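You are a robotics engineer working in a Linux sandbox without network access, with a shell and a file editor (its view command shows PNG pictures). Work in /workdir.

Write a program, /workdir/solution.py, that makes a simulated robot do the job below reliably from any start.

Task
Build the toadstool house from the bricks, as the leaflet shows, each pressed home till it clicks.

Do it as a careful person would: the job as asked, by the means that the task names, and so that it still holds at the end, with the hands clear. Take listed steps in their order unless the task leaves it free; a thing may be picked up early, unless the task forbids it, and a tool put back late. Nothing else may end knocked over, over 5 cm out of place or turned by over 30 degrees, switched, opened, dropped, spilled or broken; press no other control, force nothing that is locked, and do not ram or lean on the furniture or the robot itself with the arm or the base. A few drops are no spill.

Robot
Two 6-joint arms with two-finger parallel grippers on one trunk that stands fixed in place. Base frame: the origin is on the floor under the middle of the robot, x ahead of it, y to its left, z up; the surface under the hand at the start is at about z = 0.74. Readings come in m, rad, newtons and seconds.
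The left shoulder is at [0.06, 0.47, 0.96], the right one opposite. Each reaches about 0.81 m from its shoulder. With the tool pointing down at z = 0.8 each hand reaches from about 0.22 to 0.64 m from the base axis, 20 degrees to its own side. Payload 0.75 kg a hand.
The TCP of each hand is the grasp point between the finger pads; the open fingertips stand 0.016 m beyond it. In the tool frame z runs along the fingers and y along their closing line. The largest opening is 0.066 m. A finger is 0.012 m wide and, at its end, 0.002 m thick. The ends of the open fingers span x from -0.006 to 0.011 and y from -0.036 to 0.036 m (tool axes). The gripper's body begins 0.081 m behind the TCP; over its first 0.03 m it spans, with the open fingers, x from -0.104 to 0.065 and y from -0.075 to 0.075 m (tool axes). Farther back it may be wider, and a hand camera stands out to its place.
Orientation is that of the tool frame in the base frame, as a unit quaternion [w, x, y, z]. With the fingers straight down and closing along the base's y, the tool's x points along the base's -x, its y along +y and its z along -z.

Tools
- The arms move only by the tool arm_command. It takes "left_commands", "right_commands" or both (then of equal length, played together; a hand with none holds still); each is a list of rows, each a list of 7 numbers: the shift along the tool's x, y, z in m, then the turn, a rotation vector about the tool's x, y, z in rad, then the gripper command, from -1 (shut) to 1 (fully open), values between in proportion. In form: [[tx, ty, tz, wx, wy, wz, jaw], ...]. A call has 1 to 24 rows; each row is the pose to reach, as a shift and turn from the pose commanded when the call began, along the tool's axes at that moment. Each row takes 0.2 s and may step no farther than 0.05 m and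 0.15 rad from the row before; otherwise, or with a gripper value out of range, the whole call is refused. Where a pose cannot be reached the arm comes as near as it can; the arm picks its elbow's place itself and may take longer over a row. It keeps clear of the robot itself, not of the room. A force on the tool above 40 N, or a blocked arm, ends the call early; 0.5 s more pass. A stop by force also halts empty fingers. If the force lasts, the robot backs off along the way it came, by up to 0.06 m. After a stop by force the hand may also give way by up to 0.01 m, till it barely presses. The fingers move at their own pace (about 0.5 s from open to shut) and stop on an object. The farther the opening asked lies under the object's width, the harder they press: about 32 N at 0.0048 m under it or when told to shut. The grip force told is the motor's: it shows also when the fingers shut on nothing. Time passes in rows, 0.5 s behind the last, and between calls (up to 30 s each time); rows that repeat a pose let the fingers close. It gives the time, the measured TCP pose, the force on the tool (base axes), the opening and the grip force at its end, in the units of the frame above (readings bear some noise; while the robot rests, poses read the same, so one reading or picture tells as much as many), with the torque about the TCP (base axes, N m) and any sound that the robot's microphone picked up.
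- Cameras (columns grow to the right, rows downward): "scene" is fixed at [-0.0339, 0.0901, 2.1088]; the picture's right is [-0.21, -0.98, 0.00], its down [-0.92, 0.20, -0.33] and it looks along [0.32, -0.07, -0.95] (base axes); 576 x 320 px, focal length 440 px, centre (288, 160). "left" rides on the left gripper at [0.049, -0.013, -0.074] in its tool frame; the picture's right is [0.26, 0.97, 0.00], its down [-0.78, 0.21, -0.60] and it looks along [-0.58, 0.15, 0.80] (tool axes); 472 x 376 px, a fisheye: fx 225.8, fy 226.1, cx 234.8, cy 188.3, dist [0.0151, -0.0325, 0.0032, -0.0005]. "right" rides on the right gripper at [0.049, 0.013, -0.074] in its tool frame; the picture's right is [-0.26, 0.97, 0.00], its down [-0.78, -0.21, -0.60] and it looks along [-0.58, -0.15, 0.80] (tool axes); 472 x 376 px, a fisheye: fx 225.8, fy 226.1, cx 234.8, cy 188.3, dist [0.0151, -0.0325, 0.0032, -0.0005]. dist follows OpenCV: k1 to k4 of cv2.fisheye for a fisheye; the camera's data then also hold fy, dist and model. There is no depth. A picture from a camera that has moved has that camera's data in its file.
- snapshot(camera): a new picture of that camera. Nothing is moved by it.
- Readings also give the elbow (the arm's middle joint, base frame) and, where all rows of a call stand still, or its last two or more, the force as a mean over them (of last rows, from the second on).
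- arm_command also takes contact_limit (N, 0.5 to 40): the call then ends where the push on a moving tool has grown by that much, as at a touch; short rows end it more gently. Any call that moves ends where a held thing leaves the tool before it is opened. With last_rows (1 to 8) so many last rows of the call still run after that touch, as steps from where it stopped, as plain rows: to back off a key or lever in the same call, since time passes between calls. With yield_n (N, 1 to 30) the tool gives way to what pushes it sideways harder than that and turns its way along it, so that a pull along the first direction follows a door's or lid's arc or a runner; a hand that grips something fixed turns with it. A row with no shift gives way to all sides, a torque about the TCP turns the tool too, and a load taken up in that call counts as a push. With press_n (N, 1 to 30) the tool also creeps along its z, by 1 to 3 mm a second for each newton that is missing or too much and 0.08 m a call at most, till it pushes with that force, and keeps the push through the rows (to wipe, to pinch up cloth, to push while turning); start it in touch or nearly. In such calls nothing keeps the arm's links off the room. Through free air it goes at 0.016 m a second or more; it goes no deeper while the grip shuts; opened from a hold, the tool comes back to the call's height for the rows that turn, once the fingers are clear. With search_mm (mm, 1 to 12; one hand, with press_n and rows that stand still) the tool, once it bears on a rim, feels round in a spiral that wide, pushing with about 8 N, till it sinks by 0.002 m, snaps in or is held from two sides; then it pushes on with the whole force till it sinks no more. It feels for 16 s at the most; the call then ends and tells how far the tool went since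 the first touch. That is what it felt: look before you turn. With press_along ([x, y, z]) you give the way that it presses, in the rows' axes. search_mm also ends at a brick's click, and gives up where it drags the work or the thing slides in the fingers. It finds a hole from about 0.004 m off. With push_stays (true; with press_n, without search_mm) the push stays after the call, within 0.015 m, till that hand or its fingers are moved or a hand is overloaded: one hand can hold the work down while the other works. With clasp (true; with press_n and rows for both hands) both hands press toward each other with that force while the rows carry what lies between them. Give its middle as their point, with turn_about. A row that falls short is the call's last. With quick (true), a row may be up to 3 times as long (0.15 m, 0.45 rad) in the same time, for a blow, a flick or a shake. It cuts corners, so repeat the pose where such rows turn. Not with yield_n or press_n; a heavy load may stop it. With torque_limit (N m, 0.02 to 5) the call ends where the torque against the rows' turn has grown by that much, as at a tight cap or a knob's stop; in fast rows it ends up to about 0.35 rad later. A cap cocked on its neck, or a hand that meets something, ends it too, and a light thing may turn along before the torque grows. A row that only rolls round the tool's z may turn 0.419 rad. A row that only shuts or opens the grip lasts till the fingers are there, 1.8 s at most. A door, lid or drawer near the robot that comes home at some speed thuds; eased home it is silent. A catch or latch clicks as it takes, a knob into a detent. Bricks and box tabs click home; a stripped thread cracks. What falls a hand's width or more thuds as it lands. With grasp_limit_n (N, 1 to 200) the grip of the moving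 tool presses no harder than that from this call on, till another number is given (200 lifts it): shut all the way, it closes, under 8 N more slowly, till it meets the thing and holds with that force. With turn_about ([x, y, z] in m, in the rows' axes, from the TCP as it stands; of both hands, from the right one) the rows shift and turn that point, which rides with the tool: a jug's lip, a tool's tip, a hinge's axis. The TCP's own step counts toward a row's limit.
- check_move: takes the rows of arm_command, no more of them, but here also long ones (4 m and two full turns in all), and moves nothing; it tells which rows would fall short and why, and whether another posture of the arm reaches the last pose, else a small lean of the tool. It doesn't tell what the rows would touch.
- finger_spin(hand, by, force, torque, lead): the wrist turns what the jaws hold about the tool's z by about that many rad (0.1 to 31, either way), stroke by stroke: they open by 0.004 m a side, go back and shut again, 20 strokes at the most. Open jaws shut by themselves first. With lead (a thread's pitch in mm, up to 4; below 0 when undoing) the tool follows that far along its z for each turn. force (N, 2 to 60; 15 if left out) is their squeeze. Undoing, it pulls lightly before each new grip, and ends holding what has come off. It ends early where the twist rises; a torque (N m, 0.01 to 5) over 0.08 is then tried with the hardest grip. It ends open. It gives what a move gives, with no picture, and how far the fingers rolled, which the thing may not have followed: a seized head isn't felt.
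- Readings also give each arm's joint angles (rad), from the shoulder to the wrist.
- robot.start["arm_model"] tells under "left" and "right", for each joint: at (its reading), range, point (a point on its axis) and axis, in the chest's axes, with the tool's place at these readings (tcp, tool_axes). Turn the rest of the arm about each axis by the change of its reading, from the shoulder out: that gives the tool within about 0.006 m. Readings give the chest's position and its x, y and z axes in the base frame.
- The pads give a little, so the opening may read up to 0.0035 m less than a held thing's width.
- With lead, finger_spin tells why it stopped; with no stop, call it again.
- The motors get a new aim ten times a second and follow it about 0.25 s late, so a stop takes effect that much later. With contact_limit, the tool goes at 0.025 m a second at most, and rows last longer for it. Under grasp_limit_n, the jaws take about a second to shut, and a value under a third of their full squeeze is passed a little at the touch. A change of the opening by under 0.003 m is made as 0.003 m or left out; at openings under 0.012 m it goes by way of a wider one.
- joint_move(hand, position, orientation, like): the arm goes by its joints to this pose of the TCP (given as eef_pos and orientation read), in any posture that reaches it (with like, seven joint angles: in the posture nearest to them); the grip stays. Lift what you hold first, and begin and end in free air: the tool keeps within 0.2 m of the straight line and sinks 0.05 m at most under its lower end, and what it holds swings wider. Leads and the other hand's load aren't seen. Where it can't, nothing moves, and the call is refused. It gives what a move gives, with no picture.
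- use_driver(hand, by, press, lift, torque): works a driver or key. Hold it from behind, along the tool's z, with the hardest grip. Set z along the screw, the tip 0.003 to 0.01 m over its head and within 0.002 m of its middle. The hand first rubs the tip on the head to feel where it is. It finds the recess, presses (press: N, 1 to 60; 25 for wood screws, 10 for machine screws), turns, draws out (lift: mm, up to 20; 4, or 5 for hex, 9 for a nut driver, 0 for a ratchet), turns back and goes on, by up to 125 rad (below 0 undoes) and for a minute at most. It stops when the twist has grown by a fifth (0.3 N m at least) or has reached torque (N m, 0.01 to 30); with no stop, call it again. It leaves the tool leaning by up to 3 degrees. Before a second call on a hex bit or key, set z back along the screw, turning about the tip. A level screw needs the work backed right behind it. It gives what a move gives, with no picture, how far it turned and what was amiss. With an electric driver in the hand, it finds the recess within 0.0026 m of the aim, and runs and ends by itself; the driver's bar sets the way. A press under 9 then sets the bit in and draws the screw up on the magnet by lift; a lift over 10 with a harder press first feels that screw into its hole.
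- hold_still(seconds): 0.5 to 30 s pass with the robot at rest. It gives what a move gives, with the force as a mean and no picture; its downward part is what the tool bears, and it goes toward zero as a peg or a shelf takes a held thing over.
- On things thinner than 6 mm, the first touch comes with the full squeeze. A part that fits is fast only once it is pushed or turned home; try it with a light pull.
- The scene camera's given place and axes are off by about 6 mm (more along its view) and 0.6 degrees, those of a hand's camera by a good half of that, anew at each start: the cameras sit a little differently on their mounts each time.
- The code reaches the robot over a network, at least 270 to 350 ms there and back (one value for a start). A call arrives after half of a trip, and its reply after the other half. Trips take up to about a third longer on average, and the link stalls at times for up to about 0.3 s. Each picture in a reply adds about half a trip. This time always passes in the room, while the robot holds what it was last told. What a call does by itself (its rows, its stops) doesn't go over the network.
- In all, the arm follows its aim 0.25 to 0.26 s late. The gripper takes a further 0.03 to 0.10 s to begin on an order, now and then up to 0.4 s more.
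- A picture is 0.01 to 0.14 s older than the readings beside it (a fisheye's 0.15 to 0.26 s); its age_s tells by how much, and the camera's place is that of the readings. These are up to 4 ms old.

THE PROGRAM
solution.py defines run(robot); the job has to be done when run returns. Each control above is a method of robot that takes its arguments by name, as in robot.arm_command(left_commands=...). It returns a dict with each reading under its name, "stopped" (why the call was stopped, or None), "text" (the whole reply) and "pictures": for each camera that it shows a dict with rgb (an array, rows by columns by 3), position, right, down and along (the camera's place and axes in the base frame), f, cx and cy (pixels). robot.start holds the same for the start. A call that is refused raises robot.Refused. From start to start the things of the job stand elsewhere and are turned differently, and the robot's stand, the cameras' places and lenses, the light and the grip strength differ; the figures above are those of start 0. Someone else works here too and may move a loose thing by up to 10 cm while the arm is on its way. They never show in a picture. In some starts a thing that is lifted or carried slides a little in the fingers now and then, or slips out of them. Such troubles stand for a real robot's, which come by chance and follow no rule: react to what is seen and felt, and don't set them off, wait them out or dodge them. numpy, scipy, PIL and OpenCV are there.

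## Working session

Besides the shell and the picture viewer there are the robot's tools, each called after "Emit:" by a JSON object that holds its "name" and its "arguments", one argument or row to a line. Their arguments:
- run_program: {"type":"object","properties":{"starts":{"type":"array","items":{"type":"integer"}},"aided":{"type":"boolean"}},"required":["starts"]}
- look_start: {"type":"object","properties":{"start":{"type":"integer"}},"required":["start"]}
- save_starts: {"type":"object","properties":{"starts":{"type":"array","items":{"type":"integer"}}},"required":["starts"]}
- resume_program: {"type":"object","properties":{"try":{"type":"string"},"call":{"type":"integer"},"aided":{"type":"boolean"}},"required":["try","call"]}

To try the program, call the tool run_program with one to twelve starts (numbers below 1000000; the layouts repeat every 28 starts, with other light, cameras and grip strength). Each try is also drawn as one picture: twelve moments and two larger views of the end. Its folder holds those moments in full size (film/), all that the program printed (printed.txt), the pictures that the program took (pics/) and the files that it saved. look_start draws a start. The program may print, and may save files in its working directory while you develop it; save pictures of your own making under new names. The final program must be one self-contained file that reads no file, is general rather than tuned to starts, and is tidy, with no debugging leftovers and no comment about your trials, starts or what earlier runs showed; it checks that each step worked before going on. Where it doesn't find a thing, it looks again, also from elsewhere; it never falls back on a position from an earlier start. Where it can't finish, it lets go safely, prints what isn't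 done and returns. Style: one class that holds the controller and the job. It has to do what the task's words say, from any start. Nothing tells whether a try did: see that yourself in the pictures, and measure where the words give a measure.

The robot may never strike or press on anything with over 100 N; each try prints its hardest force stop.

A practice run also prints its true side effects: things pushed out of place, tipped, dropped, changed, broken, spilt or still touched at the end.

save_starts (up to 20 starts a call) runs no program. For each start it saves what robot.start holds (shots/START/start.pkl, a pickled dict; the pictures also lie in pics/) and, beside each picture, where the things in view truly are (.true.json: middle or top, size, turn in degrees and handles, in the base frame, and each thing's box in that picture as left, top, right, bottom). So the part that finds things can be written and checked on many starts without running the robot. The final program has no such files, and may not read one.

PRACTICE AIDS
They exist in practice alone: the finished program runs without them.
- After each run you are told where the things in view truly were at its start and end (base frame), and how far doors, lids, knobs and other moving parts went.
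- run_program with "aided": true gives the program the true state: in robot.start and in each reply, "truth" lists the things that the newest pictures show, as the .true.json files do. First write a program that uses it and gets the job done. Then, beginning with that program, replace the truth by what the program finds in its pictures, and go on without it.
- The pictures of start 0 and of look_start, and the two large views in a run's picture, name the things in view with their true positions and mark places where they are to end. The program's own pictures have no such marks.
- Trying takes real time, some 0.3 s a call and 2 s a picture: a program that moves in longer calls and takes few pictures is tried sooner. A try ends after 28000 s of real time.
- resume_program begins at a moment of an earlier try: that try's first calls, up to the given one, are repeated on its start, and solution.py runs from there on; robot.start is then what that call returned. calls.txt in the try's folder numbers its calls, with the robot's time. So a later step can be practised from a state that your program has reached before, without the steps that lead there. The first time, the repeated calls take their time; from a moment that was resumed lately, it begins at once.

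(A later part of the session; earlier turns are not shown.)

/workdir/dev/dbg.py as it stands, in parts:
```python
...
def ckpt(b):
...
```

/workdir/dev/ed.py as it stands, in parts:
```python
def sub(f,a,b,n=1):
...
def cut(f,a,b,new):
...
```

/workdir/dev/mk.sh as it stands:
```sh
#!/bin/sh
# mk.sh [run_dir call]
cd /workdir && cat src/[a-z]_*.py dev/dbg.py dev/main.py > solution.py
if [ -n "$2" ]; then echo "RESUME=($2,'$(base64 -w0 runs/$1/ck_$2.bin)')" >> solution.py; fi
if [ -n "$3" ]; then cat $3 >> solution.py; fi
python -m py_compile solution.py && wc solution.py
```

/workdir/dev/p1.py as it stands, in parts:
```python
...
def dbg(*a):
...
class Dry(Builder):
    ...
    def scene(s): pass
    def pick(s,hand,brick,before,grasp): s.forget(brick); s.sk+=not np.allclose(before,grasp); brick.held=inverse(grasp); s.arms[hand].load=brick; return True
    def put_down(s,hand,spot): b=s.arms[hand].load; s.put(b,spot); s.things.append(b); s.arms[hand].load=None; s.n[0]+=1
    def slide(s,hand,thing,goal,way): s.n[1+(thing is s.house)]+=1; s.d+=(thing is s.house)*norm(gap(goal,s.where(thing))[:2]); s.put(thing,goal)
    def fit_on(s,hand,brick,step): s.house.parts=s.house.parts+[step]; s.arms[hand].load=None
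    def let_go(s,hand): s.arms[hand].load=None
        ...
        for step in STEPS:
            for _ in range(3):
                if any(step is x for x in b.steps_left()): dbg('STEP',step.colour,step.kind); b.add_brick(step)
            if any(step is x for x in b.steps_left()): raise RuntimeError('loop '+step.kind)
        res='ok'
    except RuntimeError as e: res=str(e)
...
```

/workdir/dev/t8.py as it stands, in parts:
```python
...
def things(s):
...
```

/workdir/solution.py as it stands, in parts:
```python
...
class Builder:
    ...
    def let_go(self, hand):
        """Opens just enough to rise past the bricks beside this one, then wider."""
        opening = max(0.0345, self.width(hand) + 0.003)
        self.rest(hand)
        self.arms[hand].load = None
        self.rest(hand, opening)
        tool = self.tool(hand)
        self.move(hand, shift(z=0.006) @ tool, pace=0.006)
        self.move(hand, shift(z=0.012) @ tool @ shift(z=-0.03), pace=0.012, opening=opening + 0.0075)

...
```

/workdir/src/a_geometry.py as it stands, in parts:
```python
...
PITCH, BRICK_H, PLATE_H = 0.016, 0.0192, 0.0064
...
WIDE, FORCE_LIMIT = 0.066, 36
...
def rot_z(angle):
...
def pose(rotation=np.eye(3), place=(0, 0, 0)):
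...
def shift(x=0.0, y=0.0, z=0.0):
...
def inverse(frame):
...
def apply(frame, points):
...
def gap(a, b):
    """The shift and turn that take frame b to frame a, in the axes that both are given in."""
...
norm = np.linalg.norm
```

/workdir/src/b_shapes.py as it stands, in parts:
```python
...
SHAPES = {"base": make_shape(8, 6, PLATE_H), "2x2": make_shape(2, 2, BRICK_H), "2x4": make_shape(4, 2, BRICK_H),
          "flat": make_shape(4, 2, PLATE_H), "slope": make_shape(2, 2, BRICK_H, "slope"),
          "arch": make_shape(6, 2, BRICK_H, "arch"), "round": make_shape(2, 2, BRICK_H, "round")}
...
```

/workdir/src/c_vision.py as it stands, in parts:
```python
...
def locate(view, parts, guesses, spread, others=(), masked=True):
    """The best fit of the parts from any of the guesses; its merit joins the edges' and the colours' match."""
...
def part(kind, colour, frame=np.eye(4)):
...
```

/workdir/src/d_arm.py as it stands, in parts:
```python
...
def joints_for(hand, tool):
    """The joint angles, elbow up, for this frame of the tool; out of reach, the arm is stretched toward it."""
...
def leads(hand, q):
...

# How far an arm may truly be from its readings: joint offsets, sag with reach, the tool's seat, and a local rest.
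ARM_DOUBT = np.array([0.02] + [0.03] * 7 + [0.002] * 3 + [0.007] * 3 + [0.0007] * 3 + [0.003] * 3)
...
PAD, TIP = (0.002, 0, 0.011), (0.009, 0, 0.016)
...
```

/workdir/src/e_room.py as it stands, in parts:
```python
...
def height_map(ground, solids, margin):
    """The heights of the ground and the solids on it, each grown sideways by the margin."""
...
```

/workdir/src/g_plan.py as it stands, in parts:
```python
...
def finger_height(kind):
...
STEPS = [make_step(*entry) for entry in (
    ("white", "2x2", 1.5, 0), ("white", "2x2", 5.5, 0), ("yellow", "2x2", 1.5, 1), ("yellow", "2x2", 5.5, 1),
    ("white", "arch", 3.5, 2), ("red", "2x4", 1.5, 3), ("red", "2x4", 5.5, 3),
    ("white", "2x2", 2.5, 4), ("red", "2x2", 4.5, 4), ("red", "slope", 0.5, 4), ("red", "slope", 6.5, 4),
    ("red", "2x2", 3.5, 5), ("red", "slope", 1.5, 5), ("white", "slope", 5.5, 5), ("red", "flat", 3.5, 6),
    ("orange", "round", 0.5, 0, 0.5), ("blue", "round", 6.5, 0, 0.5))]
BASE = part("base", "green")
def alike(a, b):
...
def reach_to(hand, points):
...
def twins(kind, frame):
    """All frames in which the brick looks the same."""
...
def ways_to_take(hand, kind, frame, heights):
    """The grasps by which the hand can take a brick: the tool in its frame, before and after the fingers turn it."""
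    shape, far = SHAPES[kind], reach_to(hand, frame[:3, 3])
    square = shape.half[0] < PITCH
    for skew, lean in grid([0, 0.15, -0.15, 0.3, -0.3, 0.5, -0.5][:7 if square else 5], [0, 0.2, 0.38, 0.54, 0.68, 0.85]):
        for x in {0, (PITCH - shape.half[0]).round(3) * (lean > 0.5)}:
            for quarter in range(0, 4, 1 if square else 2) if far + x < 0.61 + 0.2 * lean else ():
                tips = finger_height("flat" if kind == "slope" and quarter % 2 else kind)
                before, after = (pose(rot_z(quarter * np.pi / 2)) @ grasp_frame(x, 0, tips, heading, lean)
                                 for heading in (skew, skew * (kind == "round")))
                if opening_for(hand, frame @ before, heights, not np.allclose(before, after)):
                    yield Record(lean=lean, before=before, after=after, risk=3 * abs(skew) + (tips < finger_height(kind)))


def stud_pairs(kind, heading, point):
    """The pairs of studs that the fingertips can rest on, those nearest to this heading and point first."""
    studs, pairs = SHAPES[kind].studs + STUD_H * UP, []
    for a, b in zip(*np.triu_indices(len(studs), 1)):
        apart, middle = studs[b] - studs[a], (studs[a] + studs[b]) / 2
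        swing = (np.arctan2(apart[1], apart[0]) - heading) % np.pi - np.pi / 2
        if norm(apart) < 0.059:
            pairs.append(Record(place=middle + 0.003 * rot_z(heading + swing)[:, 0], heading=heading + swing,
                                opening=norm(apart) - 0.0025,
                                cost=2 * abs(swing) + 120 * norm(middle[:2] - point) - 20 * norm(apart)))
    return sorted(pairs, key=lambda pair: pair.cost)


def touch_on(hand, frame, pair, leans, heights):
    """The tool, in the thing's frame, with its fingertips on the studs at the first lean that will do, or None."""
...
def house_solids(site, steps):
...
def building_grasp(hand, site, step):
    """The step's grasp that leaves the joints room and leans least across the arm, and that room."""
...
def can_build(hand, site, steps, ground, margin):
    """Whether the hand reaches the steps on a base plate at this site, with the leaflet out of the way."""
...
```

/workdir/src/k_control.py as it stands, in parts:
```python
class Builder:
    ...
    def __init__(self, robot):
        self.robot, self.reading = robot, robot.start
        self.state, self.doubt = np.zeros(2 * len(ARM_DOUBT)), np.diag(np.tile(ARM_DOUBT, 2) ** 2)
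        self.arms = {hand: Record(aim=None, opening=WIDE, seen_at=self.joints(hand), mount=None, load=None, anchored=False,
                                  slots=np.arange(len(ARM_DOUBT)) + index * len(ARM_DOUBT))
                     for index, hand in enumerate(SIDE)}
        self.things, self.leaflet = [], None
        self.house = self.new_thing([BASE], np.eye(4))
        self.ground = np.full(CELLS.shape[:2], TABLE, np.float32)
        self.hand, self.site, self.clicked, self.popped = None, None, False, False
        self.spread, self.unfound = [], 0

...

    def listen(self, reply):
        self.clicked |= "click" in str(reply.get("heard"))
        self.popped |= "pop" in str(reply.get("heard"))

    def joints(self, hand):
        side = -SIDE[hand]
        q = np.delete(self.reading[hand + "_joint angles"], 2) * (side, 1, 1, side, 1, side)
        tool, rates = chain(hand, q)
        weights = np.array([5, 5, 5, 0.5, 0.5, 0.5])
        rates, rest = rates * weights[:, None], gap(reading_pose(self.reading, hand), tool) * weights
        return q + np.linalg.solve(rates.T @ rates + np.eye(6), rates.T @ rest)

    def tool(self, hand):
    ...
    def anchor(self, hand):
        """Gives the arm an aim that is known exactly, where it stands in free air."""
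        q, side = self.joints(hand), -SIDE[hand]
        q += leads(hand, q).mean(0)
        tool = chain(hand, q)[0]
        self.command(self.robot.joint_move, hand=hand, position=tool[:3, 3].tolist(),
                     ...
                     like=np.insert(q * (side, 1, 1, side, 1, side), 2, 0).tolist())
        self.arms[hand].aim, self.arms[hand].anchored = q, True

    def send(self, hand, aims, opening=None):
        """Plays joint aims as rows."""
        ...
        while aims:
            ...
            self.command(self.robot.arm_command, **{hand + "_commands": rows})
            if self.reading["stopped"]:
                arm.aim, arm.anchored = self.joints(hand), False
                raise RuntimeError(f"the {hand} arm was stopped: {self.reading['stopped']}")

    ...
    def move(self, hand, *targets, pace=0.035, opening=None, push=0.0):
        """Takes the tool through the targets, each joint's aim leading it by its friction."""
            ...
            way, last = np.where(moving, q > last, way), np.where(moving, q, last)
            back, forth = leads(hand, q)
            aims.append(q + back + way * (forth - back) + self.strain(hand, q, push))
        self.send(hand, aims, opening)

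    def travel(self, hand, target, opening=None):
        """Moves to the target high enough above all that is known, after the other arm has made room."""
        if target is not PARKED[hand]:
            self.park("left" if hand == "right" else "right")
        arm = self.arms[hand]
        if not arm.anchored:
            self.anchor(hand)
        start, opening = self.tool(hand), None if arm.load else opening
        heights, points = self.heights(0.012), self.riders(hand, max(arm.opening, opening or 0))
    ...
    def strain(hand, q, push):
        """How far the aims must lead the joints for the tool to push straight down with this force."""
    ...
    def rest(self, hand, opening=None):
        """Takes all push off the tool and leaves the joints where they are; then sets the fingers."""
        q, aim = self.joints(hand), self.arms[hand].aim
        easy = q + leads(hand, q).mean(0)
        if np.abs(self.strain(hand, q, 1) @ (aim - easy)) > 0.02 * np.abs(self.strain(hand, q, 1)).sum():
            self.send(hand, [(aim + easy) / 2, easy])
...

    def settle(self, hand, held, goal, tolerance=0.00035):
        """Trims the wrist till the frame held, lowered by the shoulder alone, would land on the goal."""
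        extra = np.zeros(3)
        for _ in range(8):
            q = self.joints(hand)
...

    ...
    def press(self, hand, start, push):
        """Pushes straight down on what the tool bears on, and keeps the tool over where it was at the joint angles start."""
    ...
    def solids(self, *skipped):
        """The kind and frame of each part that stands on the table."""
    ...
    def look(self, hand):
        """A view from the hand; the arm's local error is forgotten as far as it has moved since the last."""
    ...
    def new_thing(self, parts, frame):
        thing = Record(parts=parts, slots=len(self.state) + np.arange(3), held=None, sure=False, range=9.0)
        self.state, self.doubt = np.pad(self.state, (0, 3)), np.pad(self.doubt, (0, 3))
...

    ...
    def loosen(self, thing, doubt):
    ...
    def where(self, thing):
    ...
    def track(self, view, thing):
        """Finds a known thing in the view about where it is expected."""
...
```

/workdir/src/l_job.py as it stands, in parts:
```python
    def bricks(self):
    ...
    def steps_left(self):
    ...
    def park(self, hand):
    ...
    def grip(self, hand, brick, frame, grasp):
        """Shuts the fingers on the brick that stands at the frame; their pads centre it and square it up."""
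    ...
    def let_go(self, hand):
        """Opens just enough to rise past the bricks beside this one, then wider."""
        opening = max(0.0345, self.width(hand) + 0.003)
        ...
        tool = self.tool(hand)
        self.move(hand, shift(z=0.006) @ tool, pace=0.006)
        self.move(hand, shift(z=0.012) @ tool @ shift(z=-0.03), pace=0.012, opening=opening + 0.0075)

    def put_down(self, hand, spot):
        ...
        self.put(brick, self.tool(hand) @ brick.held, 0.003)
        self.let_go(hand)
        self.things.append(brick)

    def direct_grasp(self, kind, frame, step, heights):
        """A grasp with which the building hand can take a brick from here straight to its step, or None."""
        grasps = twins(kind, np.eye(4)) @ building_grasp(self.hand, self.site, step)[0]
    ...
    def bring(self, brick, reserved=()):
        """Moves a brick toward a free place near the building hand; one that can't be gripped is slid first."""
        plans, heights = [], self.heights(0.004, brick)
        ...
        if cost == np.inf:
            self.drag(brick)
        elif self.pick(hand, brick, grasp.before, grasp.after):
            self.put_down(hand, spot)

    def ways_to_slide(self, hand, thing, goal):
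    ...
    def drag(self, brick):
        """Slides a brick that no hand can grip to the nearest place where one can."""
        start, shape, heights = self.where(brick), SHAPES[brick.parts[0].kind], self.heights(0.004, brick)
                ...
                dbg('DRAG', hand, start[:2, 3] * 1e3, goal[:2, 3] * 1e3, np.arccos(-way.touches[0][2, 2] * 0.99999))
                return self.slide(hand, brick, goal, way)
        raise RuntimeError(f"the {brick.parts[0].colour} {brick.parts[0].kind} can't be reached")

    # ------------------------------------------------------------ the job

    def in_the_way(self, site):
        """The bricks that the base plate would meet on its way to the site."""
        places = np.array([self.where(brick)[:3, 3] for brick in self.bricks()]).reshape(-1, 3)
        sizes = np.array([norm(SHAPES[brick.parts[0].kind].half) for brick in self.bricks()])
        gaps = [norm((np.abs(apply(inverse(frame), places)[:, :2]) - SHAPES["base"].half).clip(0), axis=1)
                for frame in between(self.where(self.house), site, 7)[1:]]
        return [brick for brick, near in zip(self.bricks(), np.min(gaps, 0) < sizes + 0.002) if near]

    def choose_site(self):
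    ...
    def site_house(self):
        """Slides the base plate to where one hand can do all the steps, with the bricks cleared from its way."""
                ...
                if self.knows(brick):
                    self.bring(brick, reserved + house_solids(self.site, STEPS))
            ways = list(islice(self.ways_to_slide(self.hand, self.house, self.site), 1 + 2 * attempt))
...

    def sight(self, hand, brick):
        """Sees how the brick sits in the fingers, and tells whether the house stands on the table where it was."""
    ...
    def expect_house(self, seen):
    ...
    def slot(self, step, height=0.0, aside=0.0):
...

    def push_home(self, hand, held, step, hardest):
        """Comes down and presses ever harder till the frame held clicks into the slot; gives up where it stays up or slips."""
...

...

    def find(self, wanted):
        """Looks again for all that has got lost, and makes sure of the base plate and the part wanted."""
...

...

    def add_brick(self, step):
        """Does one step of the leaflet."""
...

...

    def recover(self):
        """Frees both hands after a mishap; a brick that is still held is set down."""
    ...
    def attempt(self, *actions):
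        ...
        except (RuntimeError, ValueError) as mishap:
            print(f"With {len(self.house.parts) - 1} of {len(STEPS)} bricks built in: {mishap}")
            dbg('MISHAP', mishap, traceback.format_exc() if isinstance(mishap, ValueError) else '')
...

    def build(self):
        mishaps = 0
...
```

```bash
cd /workdir; cp -r src bak/src_016; cat > /tmp/e.py <<'E'
exec(open('/workdir/dev/ed.py').read())
sub('d','''# How far an arm may truly be''','''def easy_aim(hand, q):
    """The aims under which the joints stay where they are."""
    return q + leads(hand, q).mean(0) * (1, 1, 1, 1, 0, 1)


# How far an arm may truly be''')
sub('k','''        self.hand, self.site, self.clicked, self.popped = None, None, False, False
        self.spread, self.unfound = [], 0''','''        self.hand, self.site, self.spread, self.unfound = None, None, [], 0
        self.done, self.clicks, self.clicks_due, self.popped = 0, 0, 1, False''')
cut('k','''    def listen(self, reply):''','''    def joints(''','''    def listen(self, reply):
        """Counts the bricks that click home, less those that pop loose."""
        heard = str(reply.get("heard"))
        self.clicks += heard.count("click") - heard.count("pop")
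        self.popped |= "pop" in heard

''')
sub('k','''        """Gives the arm an aim that is known exactly, where it stands in free air."""
        q, side = self.joints(hand), -SIDE[hand]
        q += leads(hand, q).mean(0)
''','''        """Gives the arm an aim that is known exactly, where it stands."""
        q, side = easy_aim(hand, self.joints(hand)), -SIDE[hand]
''')
sub('k','''self.arms[hand].aim, self.arms[hand].anchored = q, True''','''self.arms[hand].aim, self.arms[hand].anchored = q, not self.reading["stopped"]''')
sub('k','''            if self.reading["stopped"]:
                arm.aim, arm.anchored = self.joints(hand), False
                raise RuntimeError(f"the {hand} arm was stopped: {self.reading['stopped']}")''','''            stop = self.reading["stopped"]
            if stop:
                arm.aim, arm.anchored = self.joints(hand), False
                self.anchor(hand)
                raise RuntimeError(f"the {hand} arm was stopped: {stop}")''')
sub('k','''        easy = q + leads(hand, q).mean(0)
''','''        easy = easy_aim(hand, q)
''')
sub('k','''        extra = np.zeros(3)
        for _ in range(8):''','''        extra, before = np.zeros(3), np.zeros(6)
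        for _ in range(11):''')
sub('k','''                break
            back, forth = leads(hand, q)
            aim = q + (back + forth) / 2
            aim[1] = q[1] + forth[1] - 0.005
            if _ > 0:
                stuck = np.abs(q - before)[3:] < 0.001
                extra = np.where(stuck & (sizes > tolerance), extra + 0.002 * np.sign(trims), 0)
            aim[3:] = np.where(sizes > tolerance, q[3:] + trims + extra + np.where(trims > 0, forth[3:], back[3:]), aim[3:])
            before = q
            self.send(hand, [aim])
        return sizes.max() < 2 * tolerance
''','''                return
            (back, forth), aim = leads(hand, q), easy_aim(hand, q)
            aim[1] = q[1] + forth[1] - 0.005
            stuck = np.abs(q - before)[3:] < 0.001
            extra = np.where(stuck & (sizes > tolerance), extra + 0.002 * np.sign(trims), 0)
            trimmed = q[3:] + trims + extra + np.where(trims > 0, forth[3:], back[3:])
            aim[3:], before = np.where(sizes > tolerance, trimmed, aim[3:]), q
            self.send(hand, [aim])
            tolerance *= 1.05
''')
sub('k','''        back, forth = leads(hand, q)
        start = q + (back + forth) / 2
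        start[1] = q[1] + forth[1]
''','''        start = easy_aim(hand, q)
        start[1] = q[1] + leads(hand, q)[1, 1]
''')
sub('k','''        back, forth = leads(hand, q)
        end = q + (back + forth) / 2 + self.strain(hand, q, push)
        end[1] += (forth - back)[1] / 2
''','''        end = easy_aim(hand, q)
        end[1] = q[1] + leads(hand, q)[1, 1]
        end += self.strain(hand, q, push)
''')
sub('k','held=None, sure=False, range=9.0)','held=None, sure=False, range=9.0, moved=False)')

sub('g','''        for x in {0, (PITCH - shape.half[0]).round(3) * (lean > 0.5)}:
''','''        for x in {0, (PITCH - shape.half[0]).round(3) * (lean > 0.5), (0.009 - shape.half[0]).round(3) * (lean > 0.8)}:
''')
sub('g','''                    yield Record(lean=lean, before=before, after=after, risk=3 * abs(skew) + (tips < finger_height(kind)))''',
'''                    risk = 3 * abs(skew) + (tips < finger_height(kind)) + 0.5 * (shape.half[0] + x < 0.012)
                    yield Record(lean=lean, before=before, after=after, risk=risk)''')

sub('l','''        """Opens just enough to rise past the bricks beside this one, then wider."""''','''        """Opens just enough to rise past the studs and bricks beside this one, then wider."""''')
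sub('l','''        self.move(hand, shift(z=0.006) @ tool, pace=0.006)
''','''        for rise in (0.008, 0.012):
            if self.tool(hand)[2, 3] < tool[2, 3] + 0.004:
                self.move(hand, shift(z=rise) @ tool, pace=0.006)
''')
sub('l','''        self.let_go(hand)
        self.things.append(brick)
''','''        self.things.append(brick)
        brick.moved = True
        self.let_go(hand)
''')
sub('l','''        """Moves a brick toward a free place near the building hand; one that can't be gripped is slid first."""''',
'''        """Moves a brick toward a free place near the building hand, or else slides it; tells whether there was a way."""''')
sub('l','''            self.drag(brick)
        elif self.pick(hand, brick, grasp.before, grasp.after):
            self.put_down(hand, spot)
''','''            return self.drag(brick)
        if self.pick(hand, brick, grasp.before, grasp.after):
            self.put_down(hand, spot)
        return True
''')
sub('l','''        """Slides a brick that no hand can grip to the nearest place where one can."""''','''        """Slides a brick that no hand can grip to the nearest place where one can; tells whether there was a way."""''')
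sub('l','''                return self.slide(hand, brick, goal, way)
        raise RuntimeError(f"the {brick.parts[0].colour} {brick.parts[0].kind} can't be reached")
''','''                self.slide(hand, brick, goal, way)
                return True
        return False

    def make_room(self, brick, reserved=()):
        """Moves the brick or, where there is no way to, one of those that stand round it."""
        frame = self.where(brick)
        others = sorted(self.bricks(), key=lambda other: norm(gap(self.where(other), frame)[:2]))[1:4]
        others = [other for other in others if norm(gap(self.where(other), frame)[:2]) < 0.16]
        keep_free = [*reserved, ("base", frame), *house_solids(self.site, STEPS)]
        if not self.bring(brick, reserved) and not any(self.bring(other, keep_free) for other in others):
            raise RuntimeError(f"the {brick.parts[0].colour} {brick.parts[0].kind} can't be reached")
''')
sub('l','''                    self.bring(brick, reserved + house_solids(self.site, STEPS))''','''                    self.make_room(brick, reserved + house_solids(self.site, STEPS))''')

cut('l','''    def push_home(''','''    def find(self, wanted)''','''    def clicked(self):
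        return self.clicks >= self.clicks_due

    def push_home(self, hand, held, step, hardest, stuck=0.0026):
        """Comes down and presses ever harder till the frame held clicks into the slot; gives up where it stays up or slips."""
        push = 7
        self.loosen(self.house, 0.003)
        try:
            self.lower(hand, self.height(hand, held, step) - 0.0035, push)
            start, landed = self.joints(hand), self.tool(hand) @ held
            while not self.clicked():
                dbg('TRY' if push == 7 else 'press', round(push), gap(inverse(self.slot(step)) @ self.tool(hand) @ held, np.eye(4)) * U * 10, self.reading[hand + '_wrist_force'])
                height, drift = self.height(hand, held, step), norm(gap(self.tool(hand) @ held, landed)[:2])
                more = min(6, hardest - push, (FORCE_LIMIT - norm(self.reading[hand + "_wrist_force"])) / 2)
                if more < 1.5 or height < -0.0018 or (height > stuck and push > 18) or (height > 0.002 and drift > 0.0015):
                    break
                push += more
                self.press(hand, start, push)
            else:
                dbg('TRY' if push == 7 else 'press', round(push), gap(inverse(self.slot(step)) @ self.tool(hand) @ held, np.eye(4)) * U * 10, self.reading[hand + '_wrist_force'])
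        except RuntimeError as stop:
            print(f"While pressing: {stop}")
        self.rest(hand)

    def sits(self, hand, brick, step):
        """Whether the brick has taken hold of its studs: it has clicked or sunk onto them, or the house comes up with it."""
        if self.height(hand, brick.held, step) < 0.0022:
            if self.clicked():
                return True
            seen = self.sight(hand, brick)
            error = gap(self.tool(hand) @ brick.held, self.slot(step))
            dbg('sunk', error * U)
            if seen and norm(error[:3]) < 0.0018 and norm(error[3:]) < 0.05:
                return True
        touch = self.tool(hand)
        self.move(hand, shift(z=0.0085 - self.height(hand, brick.held, step)) @ touch, pace=0.006)
        if self.sight(hand, brick):
            self.clicks_due = self.clicks + 1
            return False
        dbg('LIFTED')
        self.move(hand, touch, pace=0.004, push=4)
        return True

    def line_up(self, hand, brick, step, offset):
        """Brings the brick to just above its studs by what the hand's camera shows, down past any brick beside it."""
        error = gap(self.tool(hand) @ brick.held, self.slot(step))
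        if norm(error[:3]) > 0.012 or norm(error[3:5]) > 0.02:
            reach = SHAPES[step.kind].half[0] + 0.001
            aside = 0.0025 * any(abs(apart[2]) < 0.001 and norm(apart[:2]) < reach + SHAPES[p.kind].half[0]
                                 for p in self.house.parts for apart in [gap(p.pose, step.pose)])
            for way in ([self.slot(step, 0.032, aside)], [(0.028, aside), (0.012, aside), (0.0075, 0)]):
                pass
            self.check_grip(brick, step)
            self.travel(hand, self.slot(step, 0.032, aside) @ inverse(brick.held))
            self.expect_house(self.sight(hand, brick))
            self.check_grip(brick, step)
            way = [self.slot(step, 0.028, aside), self.slot(step, 0.012, aside), self.slot(step, 0.0075)]
            self.move(hand, *way @ inverse(brick.held), pace=0.01)
            self.expect_house(self.sight(hand, brick))
        self.settle(hand, brick.held, self.slot(step, 0.004) @ pose(place=offset))

    @staticmethod
    def check_grip(brick, step):
        grasp = inverse(brick.held)
        turned = min(norm(gap(grasp, wanted)[3:]) for wanted in step.grasps)
        if turned > 0.16 or apply(grasp, TIP)[2] < finger_height(step.kind) - 0.0045:
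            raise RuntimeError("the brick has shifted in the fingers")

    def fit_on(self, hand, step, lined_up=False):
        """Sets the brick held onto its studs and presses it home; one that doesn't go on is lifted and tried again."""
        brick = self.arms[hand].load
        for attempt in range(10):
            if attempt or not lined_up:
                self.line_up(hand, brick, step, 0.0005 * (attempt > 2) * rot_z(2.4 * attempt)[:, 0])
            self.push_home(hand, brick.held, step, 25 if step.pose[2, 3] < BRICK_H else 35, 0.0026 + 0.0003 * attempt)
            if self.sits(hand, brick, step):
                self.house.parts = self.house.parts + [step]
                return self.let_go(hand)
        raise RuntimeError("the brick doesn't go onto its studs")

    def seen_home(self, hand, step):
        """Whether the hand's camera shows the step's brick down on its seat."""
        above = self.slot(step, 0.012) @ building_grasp(hand, self.where(self.house), step)[0] @ shift(z=-0.03)
        if norm(gap(self.tool(hand), above)[:3]) > 0.05:
            self.travel(hand, above, WIDE)
        view = self.look(hand)
        self.loosen(self.house, 0.003)
        self.expect_house(self.track(view, self.house))
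        others = house_solids(self.where(self.house), [p for p in self.house.parts if p is not step])
        fit = locate(view, [part(step.kind, step.colour)], [self.slot(step, height) for height in (0, 0.002, 0.004)],
                     [5e-5, 5e-5, 0.002, 0.001, 0.001, 0.001], others)
        dbg('seat', gap(fit.pose, self.slot(step)) * U, 'match %.2f col %.2f n %d' % (fit.match, fit.colour, fit.count))
        return bool(fit.match > 0.4 and gap(fit.pose, self.slot(step))[2] < 0.0015)

    def thumb(self, hand, step, along):
        """Presses on the brick's studs with the fingertips; tells whether they found it down on its seat."""
        lower = [p for p in self.house.parts if abs(p.pose[2, 3] - step.pose[2, 3]) > 0.001 and p is not step]
        heights = height_map(self.ground, self.solids(self.house) + house_solids(self.where(self.house), lower), 0.002)
        point = (along * (SHAPES[step.kind].half[0] - PITCH), 0)
        ways = [(pair, touch) for heading, lean in step.ways for pair in stud_pairs(step.kind, heading, point, 240)[:4]
                for touch in [touch_on(hand, self.slot(step), pair, [lean], heights)] if touch is not None]
        if not ways:
            return False
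        pair, touch = min(ways, key=lambda way: way[0].cost + 0.3 * norm(
            (joints_for(hand, self.slot(step) @ way[1]) - self.joints(hand))[[3, 5]]))
        held = inverse(touch) @ shift(z=-0.001)
        self.travel(hand, self.slot(step, 0.035) @ touch, WIDE)
        self.expect_house(self.track(self.look(hand), self.house))
        self.move(hand, self.slot(step, 0.02) @ touch, opening=pair.opening)
        self.move(hand, self.slot(step, 0.008) @ touch, pace=0.008)
        self.settle(hand, held, self.slot(step, 0.002), 0.0007)
        dbg('THUMB', step.colour, step.kind, pair.place * 1e3, round(pair.heading, 2), round(pair.opening, 4))
        self.push_home(hand, held, step, 40, 0.003)
        felt = bool(abs(self.height(hand, held, step)) < 0.0015)
        dbg('thumbed', self.clicked(), self.height(hand, held, step) * 1e3)
        self.move(hand, self.slot(step, 0.015) @ touch, pace=0.012)
        self.move(hand, self.slot(step, 0.035) @ touch, opening=WIDE)
        return felt

    def make_sure(self, hand, step):
        """Thumbs the brick till it has clicked and is seen or felt home; without a click, it must be seen and felt so."""
        seen, felt = self.seen_home(hand, step), False
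        for along in (0, 0.6, -0.6):
            if self.clicked() and (seen or felt):
                return True
            felt = self.thumb(hand, step, along)
            seen = self.seen_home(hand, step)
        return self.clicked() + seen + felt >= 2

    def take_back(self, hand, step):
        """Grips the step's brick again where it lies on its studs."""
        grasp = building_grasp(hand, self.where(self.house), step)[0]
        dbg('AGAIN')
        self.travel(hand, self.slot(step, 0.03) @ grasp, 0.042)
        self.move(hand, self.slot(step, 0.0035) @ grasp, pace=0.008)
        self.house.parts = self.house.parts[:-1]
        self.grip(hand, self.new_thing([part(step.kind, step.colour)], self.slot(step)), self.slot(step, 0.0035), grasp)

''')
sub('l','''            for way in ([self.slot(step, 0.032, aside)], [(0.028, aside), (0.012, aside), (0.0075, 0)]):
                pass
''','')
sub('g','def stud_pairs(kind, heading, point):','def stud_pairs(kind, heading, point, weight=120):')
sub('g','2 * abs(swing) + 120 * norm','2 * abs(swing) + weight * norm')
cut('l','''    def add_brick(self, step):''','''    def recover(self):''','''    def hemmed_in(self, brick):
        """Whether the house, grown up to this brick's turn, would leave the hands no easy grasp of it."""
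        kind, frame = brick.parts[0].kind, self.where(brick)
        turns = [index for index, step in enumerate(STEPS) if alike(step, brick.parts[0])]
        if norm(gap(frame, self.site)[:2]) > 0.25 or not turns or turns[-1] < self.done:
            return False
        grown = height_map(self.ground, house_solids(self.site, STEPS[:turns[-1]]), 0.006 if brick.moved else 0.012)
        return not any(brick.moved or (grasp.risk == 0 and grasp.lean < 0.8)
                       for hand in SIDE for grasp in ways_to_take(hand, kind, frame, grown))

    def fetch(self, step):
        """Gets the step's brick into the building hand, and first the base plate and other bricks to where they serve."""
        for _ in range(20):
            self.find(step)
            if self.hand is None or not can_build(self.hand, self.where(self.house), self.steps_left(), self.ground, 0.02):
                self.scene()
                self.site_house()
                continue
            self.site = self.where(self.house)
            fitting = [brick for brick in self.bricks() if alike(step, brick.parts[0])]
            fitting.sort(key=lambda brick: norm(gap(self.where(brick), self.site)[:2])
                         + reach_to(self.hand, self.where(brick)[:3, 3]).clip(0.57))
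            grasps = [self.direct_grasp(step.kind, self.where(brick), step, self.heights(0.004, brick)) for brick in fitting]
            brick, grasp = next(((b, g) for b, g in zip(fitting, grasps) if g is not None), (fitting[0], None))
            if any(self.bring(other, house_solids(self.site, STEPS)) for other in self.bricks()
                   if other is not brick and self.hemmed_in(other)):
                continue
            if grasp is None:
                self.make_room(brick)
            elif self.pick(self.hand, brick, grasp, grasp):
                wanted = inverse(building_grasp(self.hand, self.site, step)[0])
                brick.held = min(twins(step.kind, brick.held), key=lambda held: norm(gap(held, wanted)))
                return
        raise RuntimeError("the brick can't be fetched")

    def add_brick(self, step):
        """Does one step of the leaflet; a brick that isn't found home is taken hold of and fitted anew."""
        if self.house.parts[-1] is step:
            self.find(BASE)
        else:
            self.fetch(step)
            self.clicks_due = self.clicks + 1
            self.fit_on(self.hand, step)
        for _ in range(2):
            if self.make_sure(self.hand, step):
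                return
            self.take_back(self.hand, step)
            self.fit_on(self.hand, step, lined_up=True)
        raise RuntimeError("the brick doesn't stay home")

    def firm_up(self):
        """Presses once more on all that is on top, so that a brick that has popped loose clicks home again."""
        self.popped = False
        for step, along in ((STEPS[-3], 1), (STEPS[-3], -1), (STEPS[-2], 0), (STEPS[-1], 0)):
            self.find(BASE)
            self.clicks_due = max(self.clicks + 1, len(STEPS))
            self.thumb(self.hand, step, along)

''')
sub('l','''            print(f"With {len(self.house.parts) - 1} of''','''            print(f"With {self.done} of''')
cut('l','''    def build(self):''',None,'''    def persist(self, action):
        """Does the action, anew after each mishap, a few times at most; tells whether it got through."""
        return self.attempt(action) or any(self.attempt(self.recover, action) for _ in range(5))

    def build(self):
        for step in STEPS[self.done:]:
            dbg('STEP', self.done + 1, step.colour, step.kind, self.reading['time_s'], 'clicks', self.clicks, ckpt(self))
            if not self.persist(lambda: self.add_brick(step)):
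                break
            self.done += 1
        dbg('FINAL', self.popped, self.clicks, ckpt(self))
        for _ in range(2):
            if self.done == len(STEPS) and (self.popped or self.clicks < len(STEPS)):
                self.persist(self.firm_up)
        self.attempt(self.recover)
        for hand in SIDE:
            self.attempt(lambda: self.park(hand))
        if self.done < len(STEPS):
            print("Not built in: " + ", ".join(f"{step.colour} {step.kind}" for step in STEPS[self.done:]))
        elif self.clicks < len(STEPS):
            print("The house stands, but not every brick was heard to click home.")
        else:
            print("The house is built.")
''')
E
python /tmp/e.py && sed -i 's/    def fit_on(s,hand,brick,step): s.house.parts=s.house.parts+\[step\]; s.arms\[hand\].load=None/    def fit_on(s,hand,step): s.house.parts=s.house.parts+[step]; s.arms[hand].load=None\n    def make_sure(s,hand,step): return True/; s/s.things.append(b); s.arms/b.moved=True; s.things.append(b); s.arms/' dev/p1.py && python - <<'E'
s=open('/workdir/dev/p1.py').read()
i=s.index('            for _ in range(3):'); j=s.index("        res='ok'")
s=s[:i]+"            dbg('STEP',step.colour,step.kind); b.add_brick(step); b.done+=1\n"+s[j:]
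open('/workdir/dev/p1.py','w').write(s)
E
export OMP_NUM_THREADS=1 OPENBLAS_NUM_THREADS=1; (python dev/p1.py $(seq 0 2 27) > /tmp/a.txt 2>&1 &  python dev/p1.py $(seq 1 2 27) > /tmp/b.txt 2>&1; wait); cat /tmp/a.txt /tmp/b.txt | sort -n
```

```text
0 ok right [ 440. -100.] r 0.53 relay/drag/slide [10, 0, 1] skew 0 0.11 t 5
1 ok right [ 400. -120.] r 0.49 relay/drag/slide [10, 0, 1] skew 0 0.05 t 4
2 ok left [460. 180.] r 0.49 relay/drag/slide [9, 0, 1] skew 0 0.19 t 4
3 ok left [480. 200.] r 0.50 relay/drag/slide [8, 0, 1] skew 0 0.18 t 4
4 ok left [460. 120.] r 0.53 relay/drag/slide [8, 0, 1] skew 0 0.07 t 4
5 ok left [414.  56.] r 0.54 relay/drag/slide [10, 0, 0] skew 0 0.00 t 5
6 ok right [ 420. -100.] r 0.52 relay/drag/slide [8, 0, 1] skew 0 0.16 t 6
7 ok left [460. 120.] r 0.53 relay/drag/slide [10, 0, 1] skew 1 0.05 t 4
8 ok right [ 400. -100.] r 0.50 relay/drag/slide [15, 0, 1] skew 0 0.07 t 7
9 ok left [420.  80.] r 0.53 relay/drag/slide [9, 0, 1] skew 0 0.04 t 4
10 ok left [397. 103.] r 0.50 relay/drag/slide [10, 0, 0] skew 0 0.00 t 4
11 ok left [420. 180.] r 0.46 relay/drag/slide [10, 0, 1] skew 0 0.18 t 4
12 ok left [440. 160.] r 0.49 relay/drag/slide [12, 0, 1] skew 0 0.16 t 4
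13 ok left [520. 300.] r 0.49 relay/drag/slide [8, 0, 1] skew 0 0.24 t 4
14 ok left [460. 120.] r 0.53 relay/drag/slide [10, 0, 1] skew 0 0.09 t 4
15 ok left [380. 200.] r 0.42 relay/drag/slide [9, 0, 1] skew 0 0.22 t 4
16 ok left [340.  20.] r 0.53 relay/drag/slide [9, 0, 1] skew 0 0.14 t 5
17 ok right [ 500. -200.] r 0.52 relay/drag/slide [10, 0, 1] skew 0 0.18 t 4
18 ok right [ 480. -140.] r 0.53 relay/drag/slide [17, 1, 1] skew 1 0.15 t 8
19 ok right [ 440. -120.] r 0.52 relay/drag/slide [12, 0, 1] skew 0 0.06 t 6
20 ok left [396. 280.] r 0.39 relay/drag/slide [9, 0, 0] skew 0 0.00 t 3
21 ok left [540. 240.] r 0.53 relay/drag/slide [11, 0, 1] skew 0 0.15 t 4
22 ok left [420.  80.] r 0.53 relay/drag/slide [9, 0, 1] skew 0 0.11 t 5
23 ok left [440. 180.] r 0.48 relay/drag/slide [6, 0, 1] skew 0 0.24 t 3
24 ok left [560. 280.] r 0.53 relay/drag/slide [13, 0, 1] skew 3 0.24 t 24
25 ok right [ 480. -140.] r 0.53 relay/drag/slide [10, 0, 1] skew 0 0.08 t 4
26 ok left [435.  72.] r 0.55 relay/drag/slide [10, 1, 0] skew 0 0.00 t 4
27 ok left [400.  60.] r 0.53 relay/drag/slide [8, 0, 1] skew 0 0.12 t 5
```

```bash
cd /workdir; cat > /tmp/e.py <<'E'
exec(open('/workdir/dev/ed.py').read())
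cut('l','''        push = 7
        self.loosen(self.house, 0.003)''','''        except RuntimeError as stop:''','''        push, before = 7, self.clicks
        self.loosen(self.house, 0.003)
        try:
            self.lower(hand, self.height(hand, held, step) - 0.0035, push)
            start, landed = self.joints(hand), self.tool(hand) @ held
            while True:
                dbg('TRY' if push == 7 else 'press', round(push), gap(inverse(self.slot(step)) @ self.tool(hand) @ held, np.eye(4)) * U * 10, self.reading[hand + '_wrist_force'])
                height, drift = self.height(hand, held, step), norm(gap(self.tool(hand) @ held, landed)[:2])
                if height > 0.0022:
                    self.clicks_due = max(self.clicks_due, self.clicks + 1)
                more = min(6, hardest - push, (FORCE_LIMIT - norm(self.reading[hand + "_wrist_force"])) / 2)
                astray = height < -0.0018 or (height > stuck and push > 18) or (height > 0.002 and drift > 0.0015)
                if (self.clicked() and self.clicks > before) or astray or more < 1.5:
                    break
                push += more
                self.press(hand, start, push)
''')
sub('l','''        self.things.append(brick)
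        brick.moved = True
        self.let_go(hand)
''','''        self.let_go(hand)
        self.things.append(brick)
        brick.moves += 1
''')
sub('k','moved=False','moves=0')
sub('l','''        self.rest(hand)
        self.arms[hand].load = None
''','''        self.arms[hand].load = None
        self.rest(hand)
''')
sub('l','or turns[-1] < self.done:','or turns[-1] < self.done or brick.moves > 2:')
sub('l','brick.moved','brick.moves',0)
E
python /tmp/e.py; sed -i 's/b.moved=True/b.moves+=1/' dev/p1.py; export OMP_NUM_THREADS=1 OPENBLAS_NUM_THREADS=1; python dev/p1.py 26 8; python dev/p1.py 24 | grep -v STEP | cut -c1-110 | head -12; dev/mk.sh; python -m pyflakes solution.py 2>&1 | head
```

```text
26 ok left [435.  72.] r 0.55 relay/drag/slide [10, 1, 0] skew 0 0.00 t 4
8 ok right [ 400. -100.] r 0.50 relay/drag/slide [15, 0, 1] skew 0 0.07 t 8
SITE left [561.  38. 740.] [  0.   0. -90.] [560. 280. 740.] [ -0.   -0.  -96.5] 17.9 False
BRING orange round [495.8 138.9] left 0.0 0.0 [432. 160.] 0.29
BRING blue round [540.6 232.4] left 0.0 0.0 [468. 112.] 0.47
BRING red 2x2 [736. 328.] left 0.68 0.0 [360.  52.] 1.07
BRING white 2x2 [400. -76.] left 0.38 0.0 [540. 136.] 0.95
BRING white 2x2 [618. -68.] right 0.68 0.45 [384. 136.] 1.59
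BRING yellow 2x2 [672. 158.] left 0.68 0.0 [540. 136.] 1.12
BRING yellow 2x2 [468. -59.] left 0.54 0.0 [540. 136.] 1.02
BRING white arch [ 564. -187.] right 0.0 0.0 [420. -92.] 2.71
BRING white arch [420. -92.] left 0.54 0.0 [552. 136.] 1.42
BRING red 2x4 [ 509. -281.] right 0.0 0.0 [396. -80.] 2.55
BRING red 2x4 [396. -80.] left 0.54 0.9 [420. 232.] 1.84
 1753 11276 95652 solution.py
python3.13: No module named pyflakes
```

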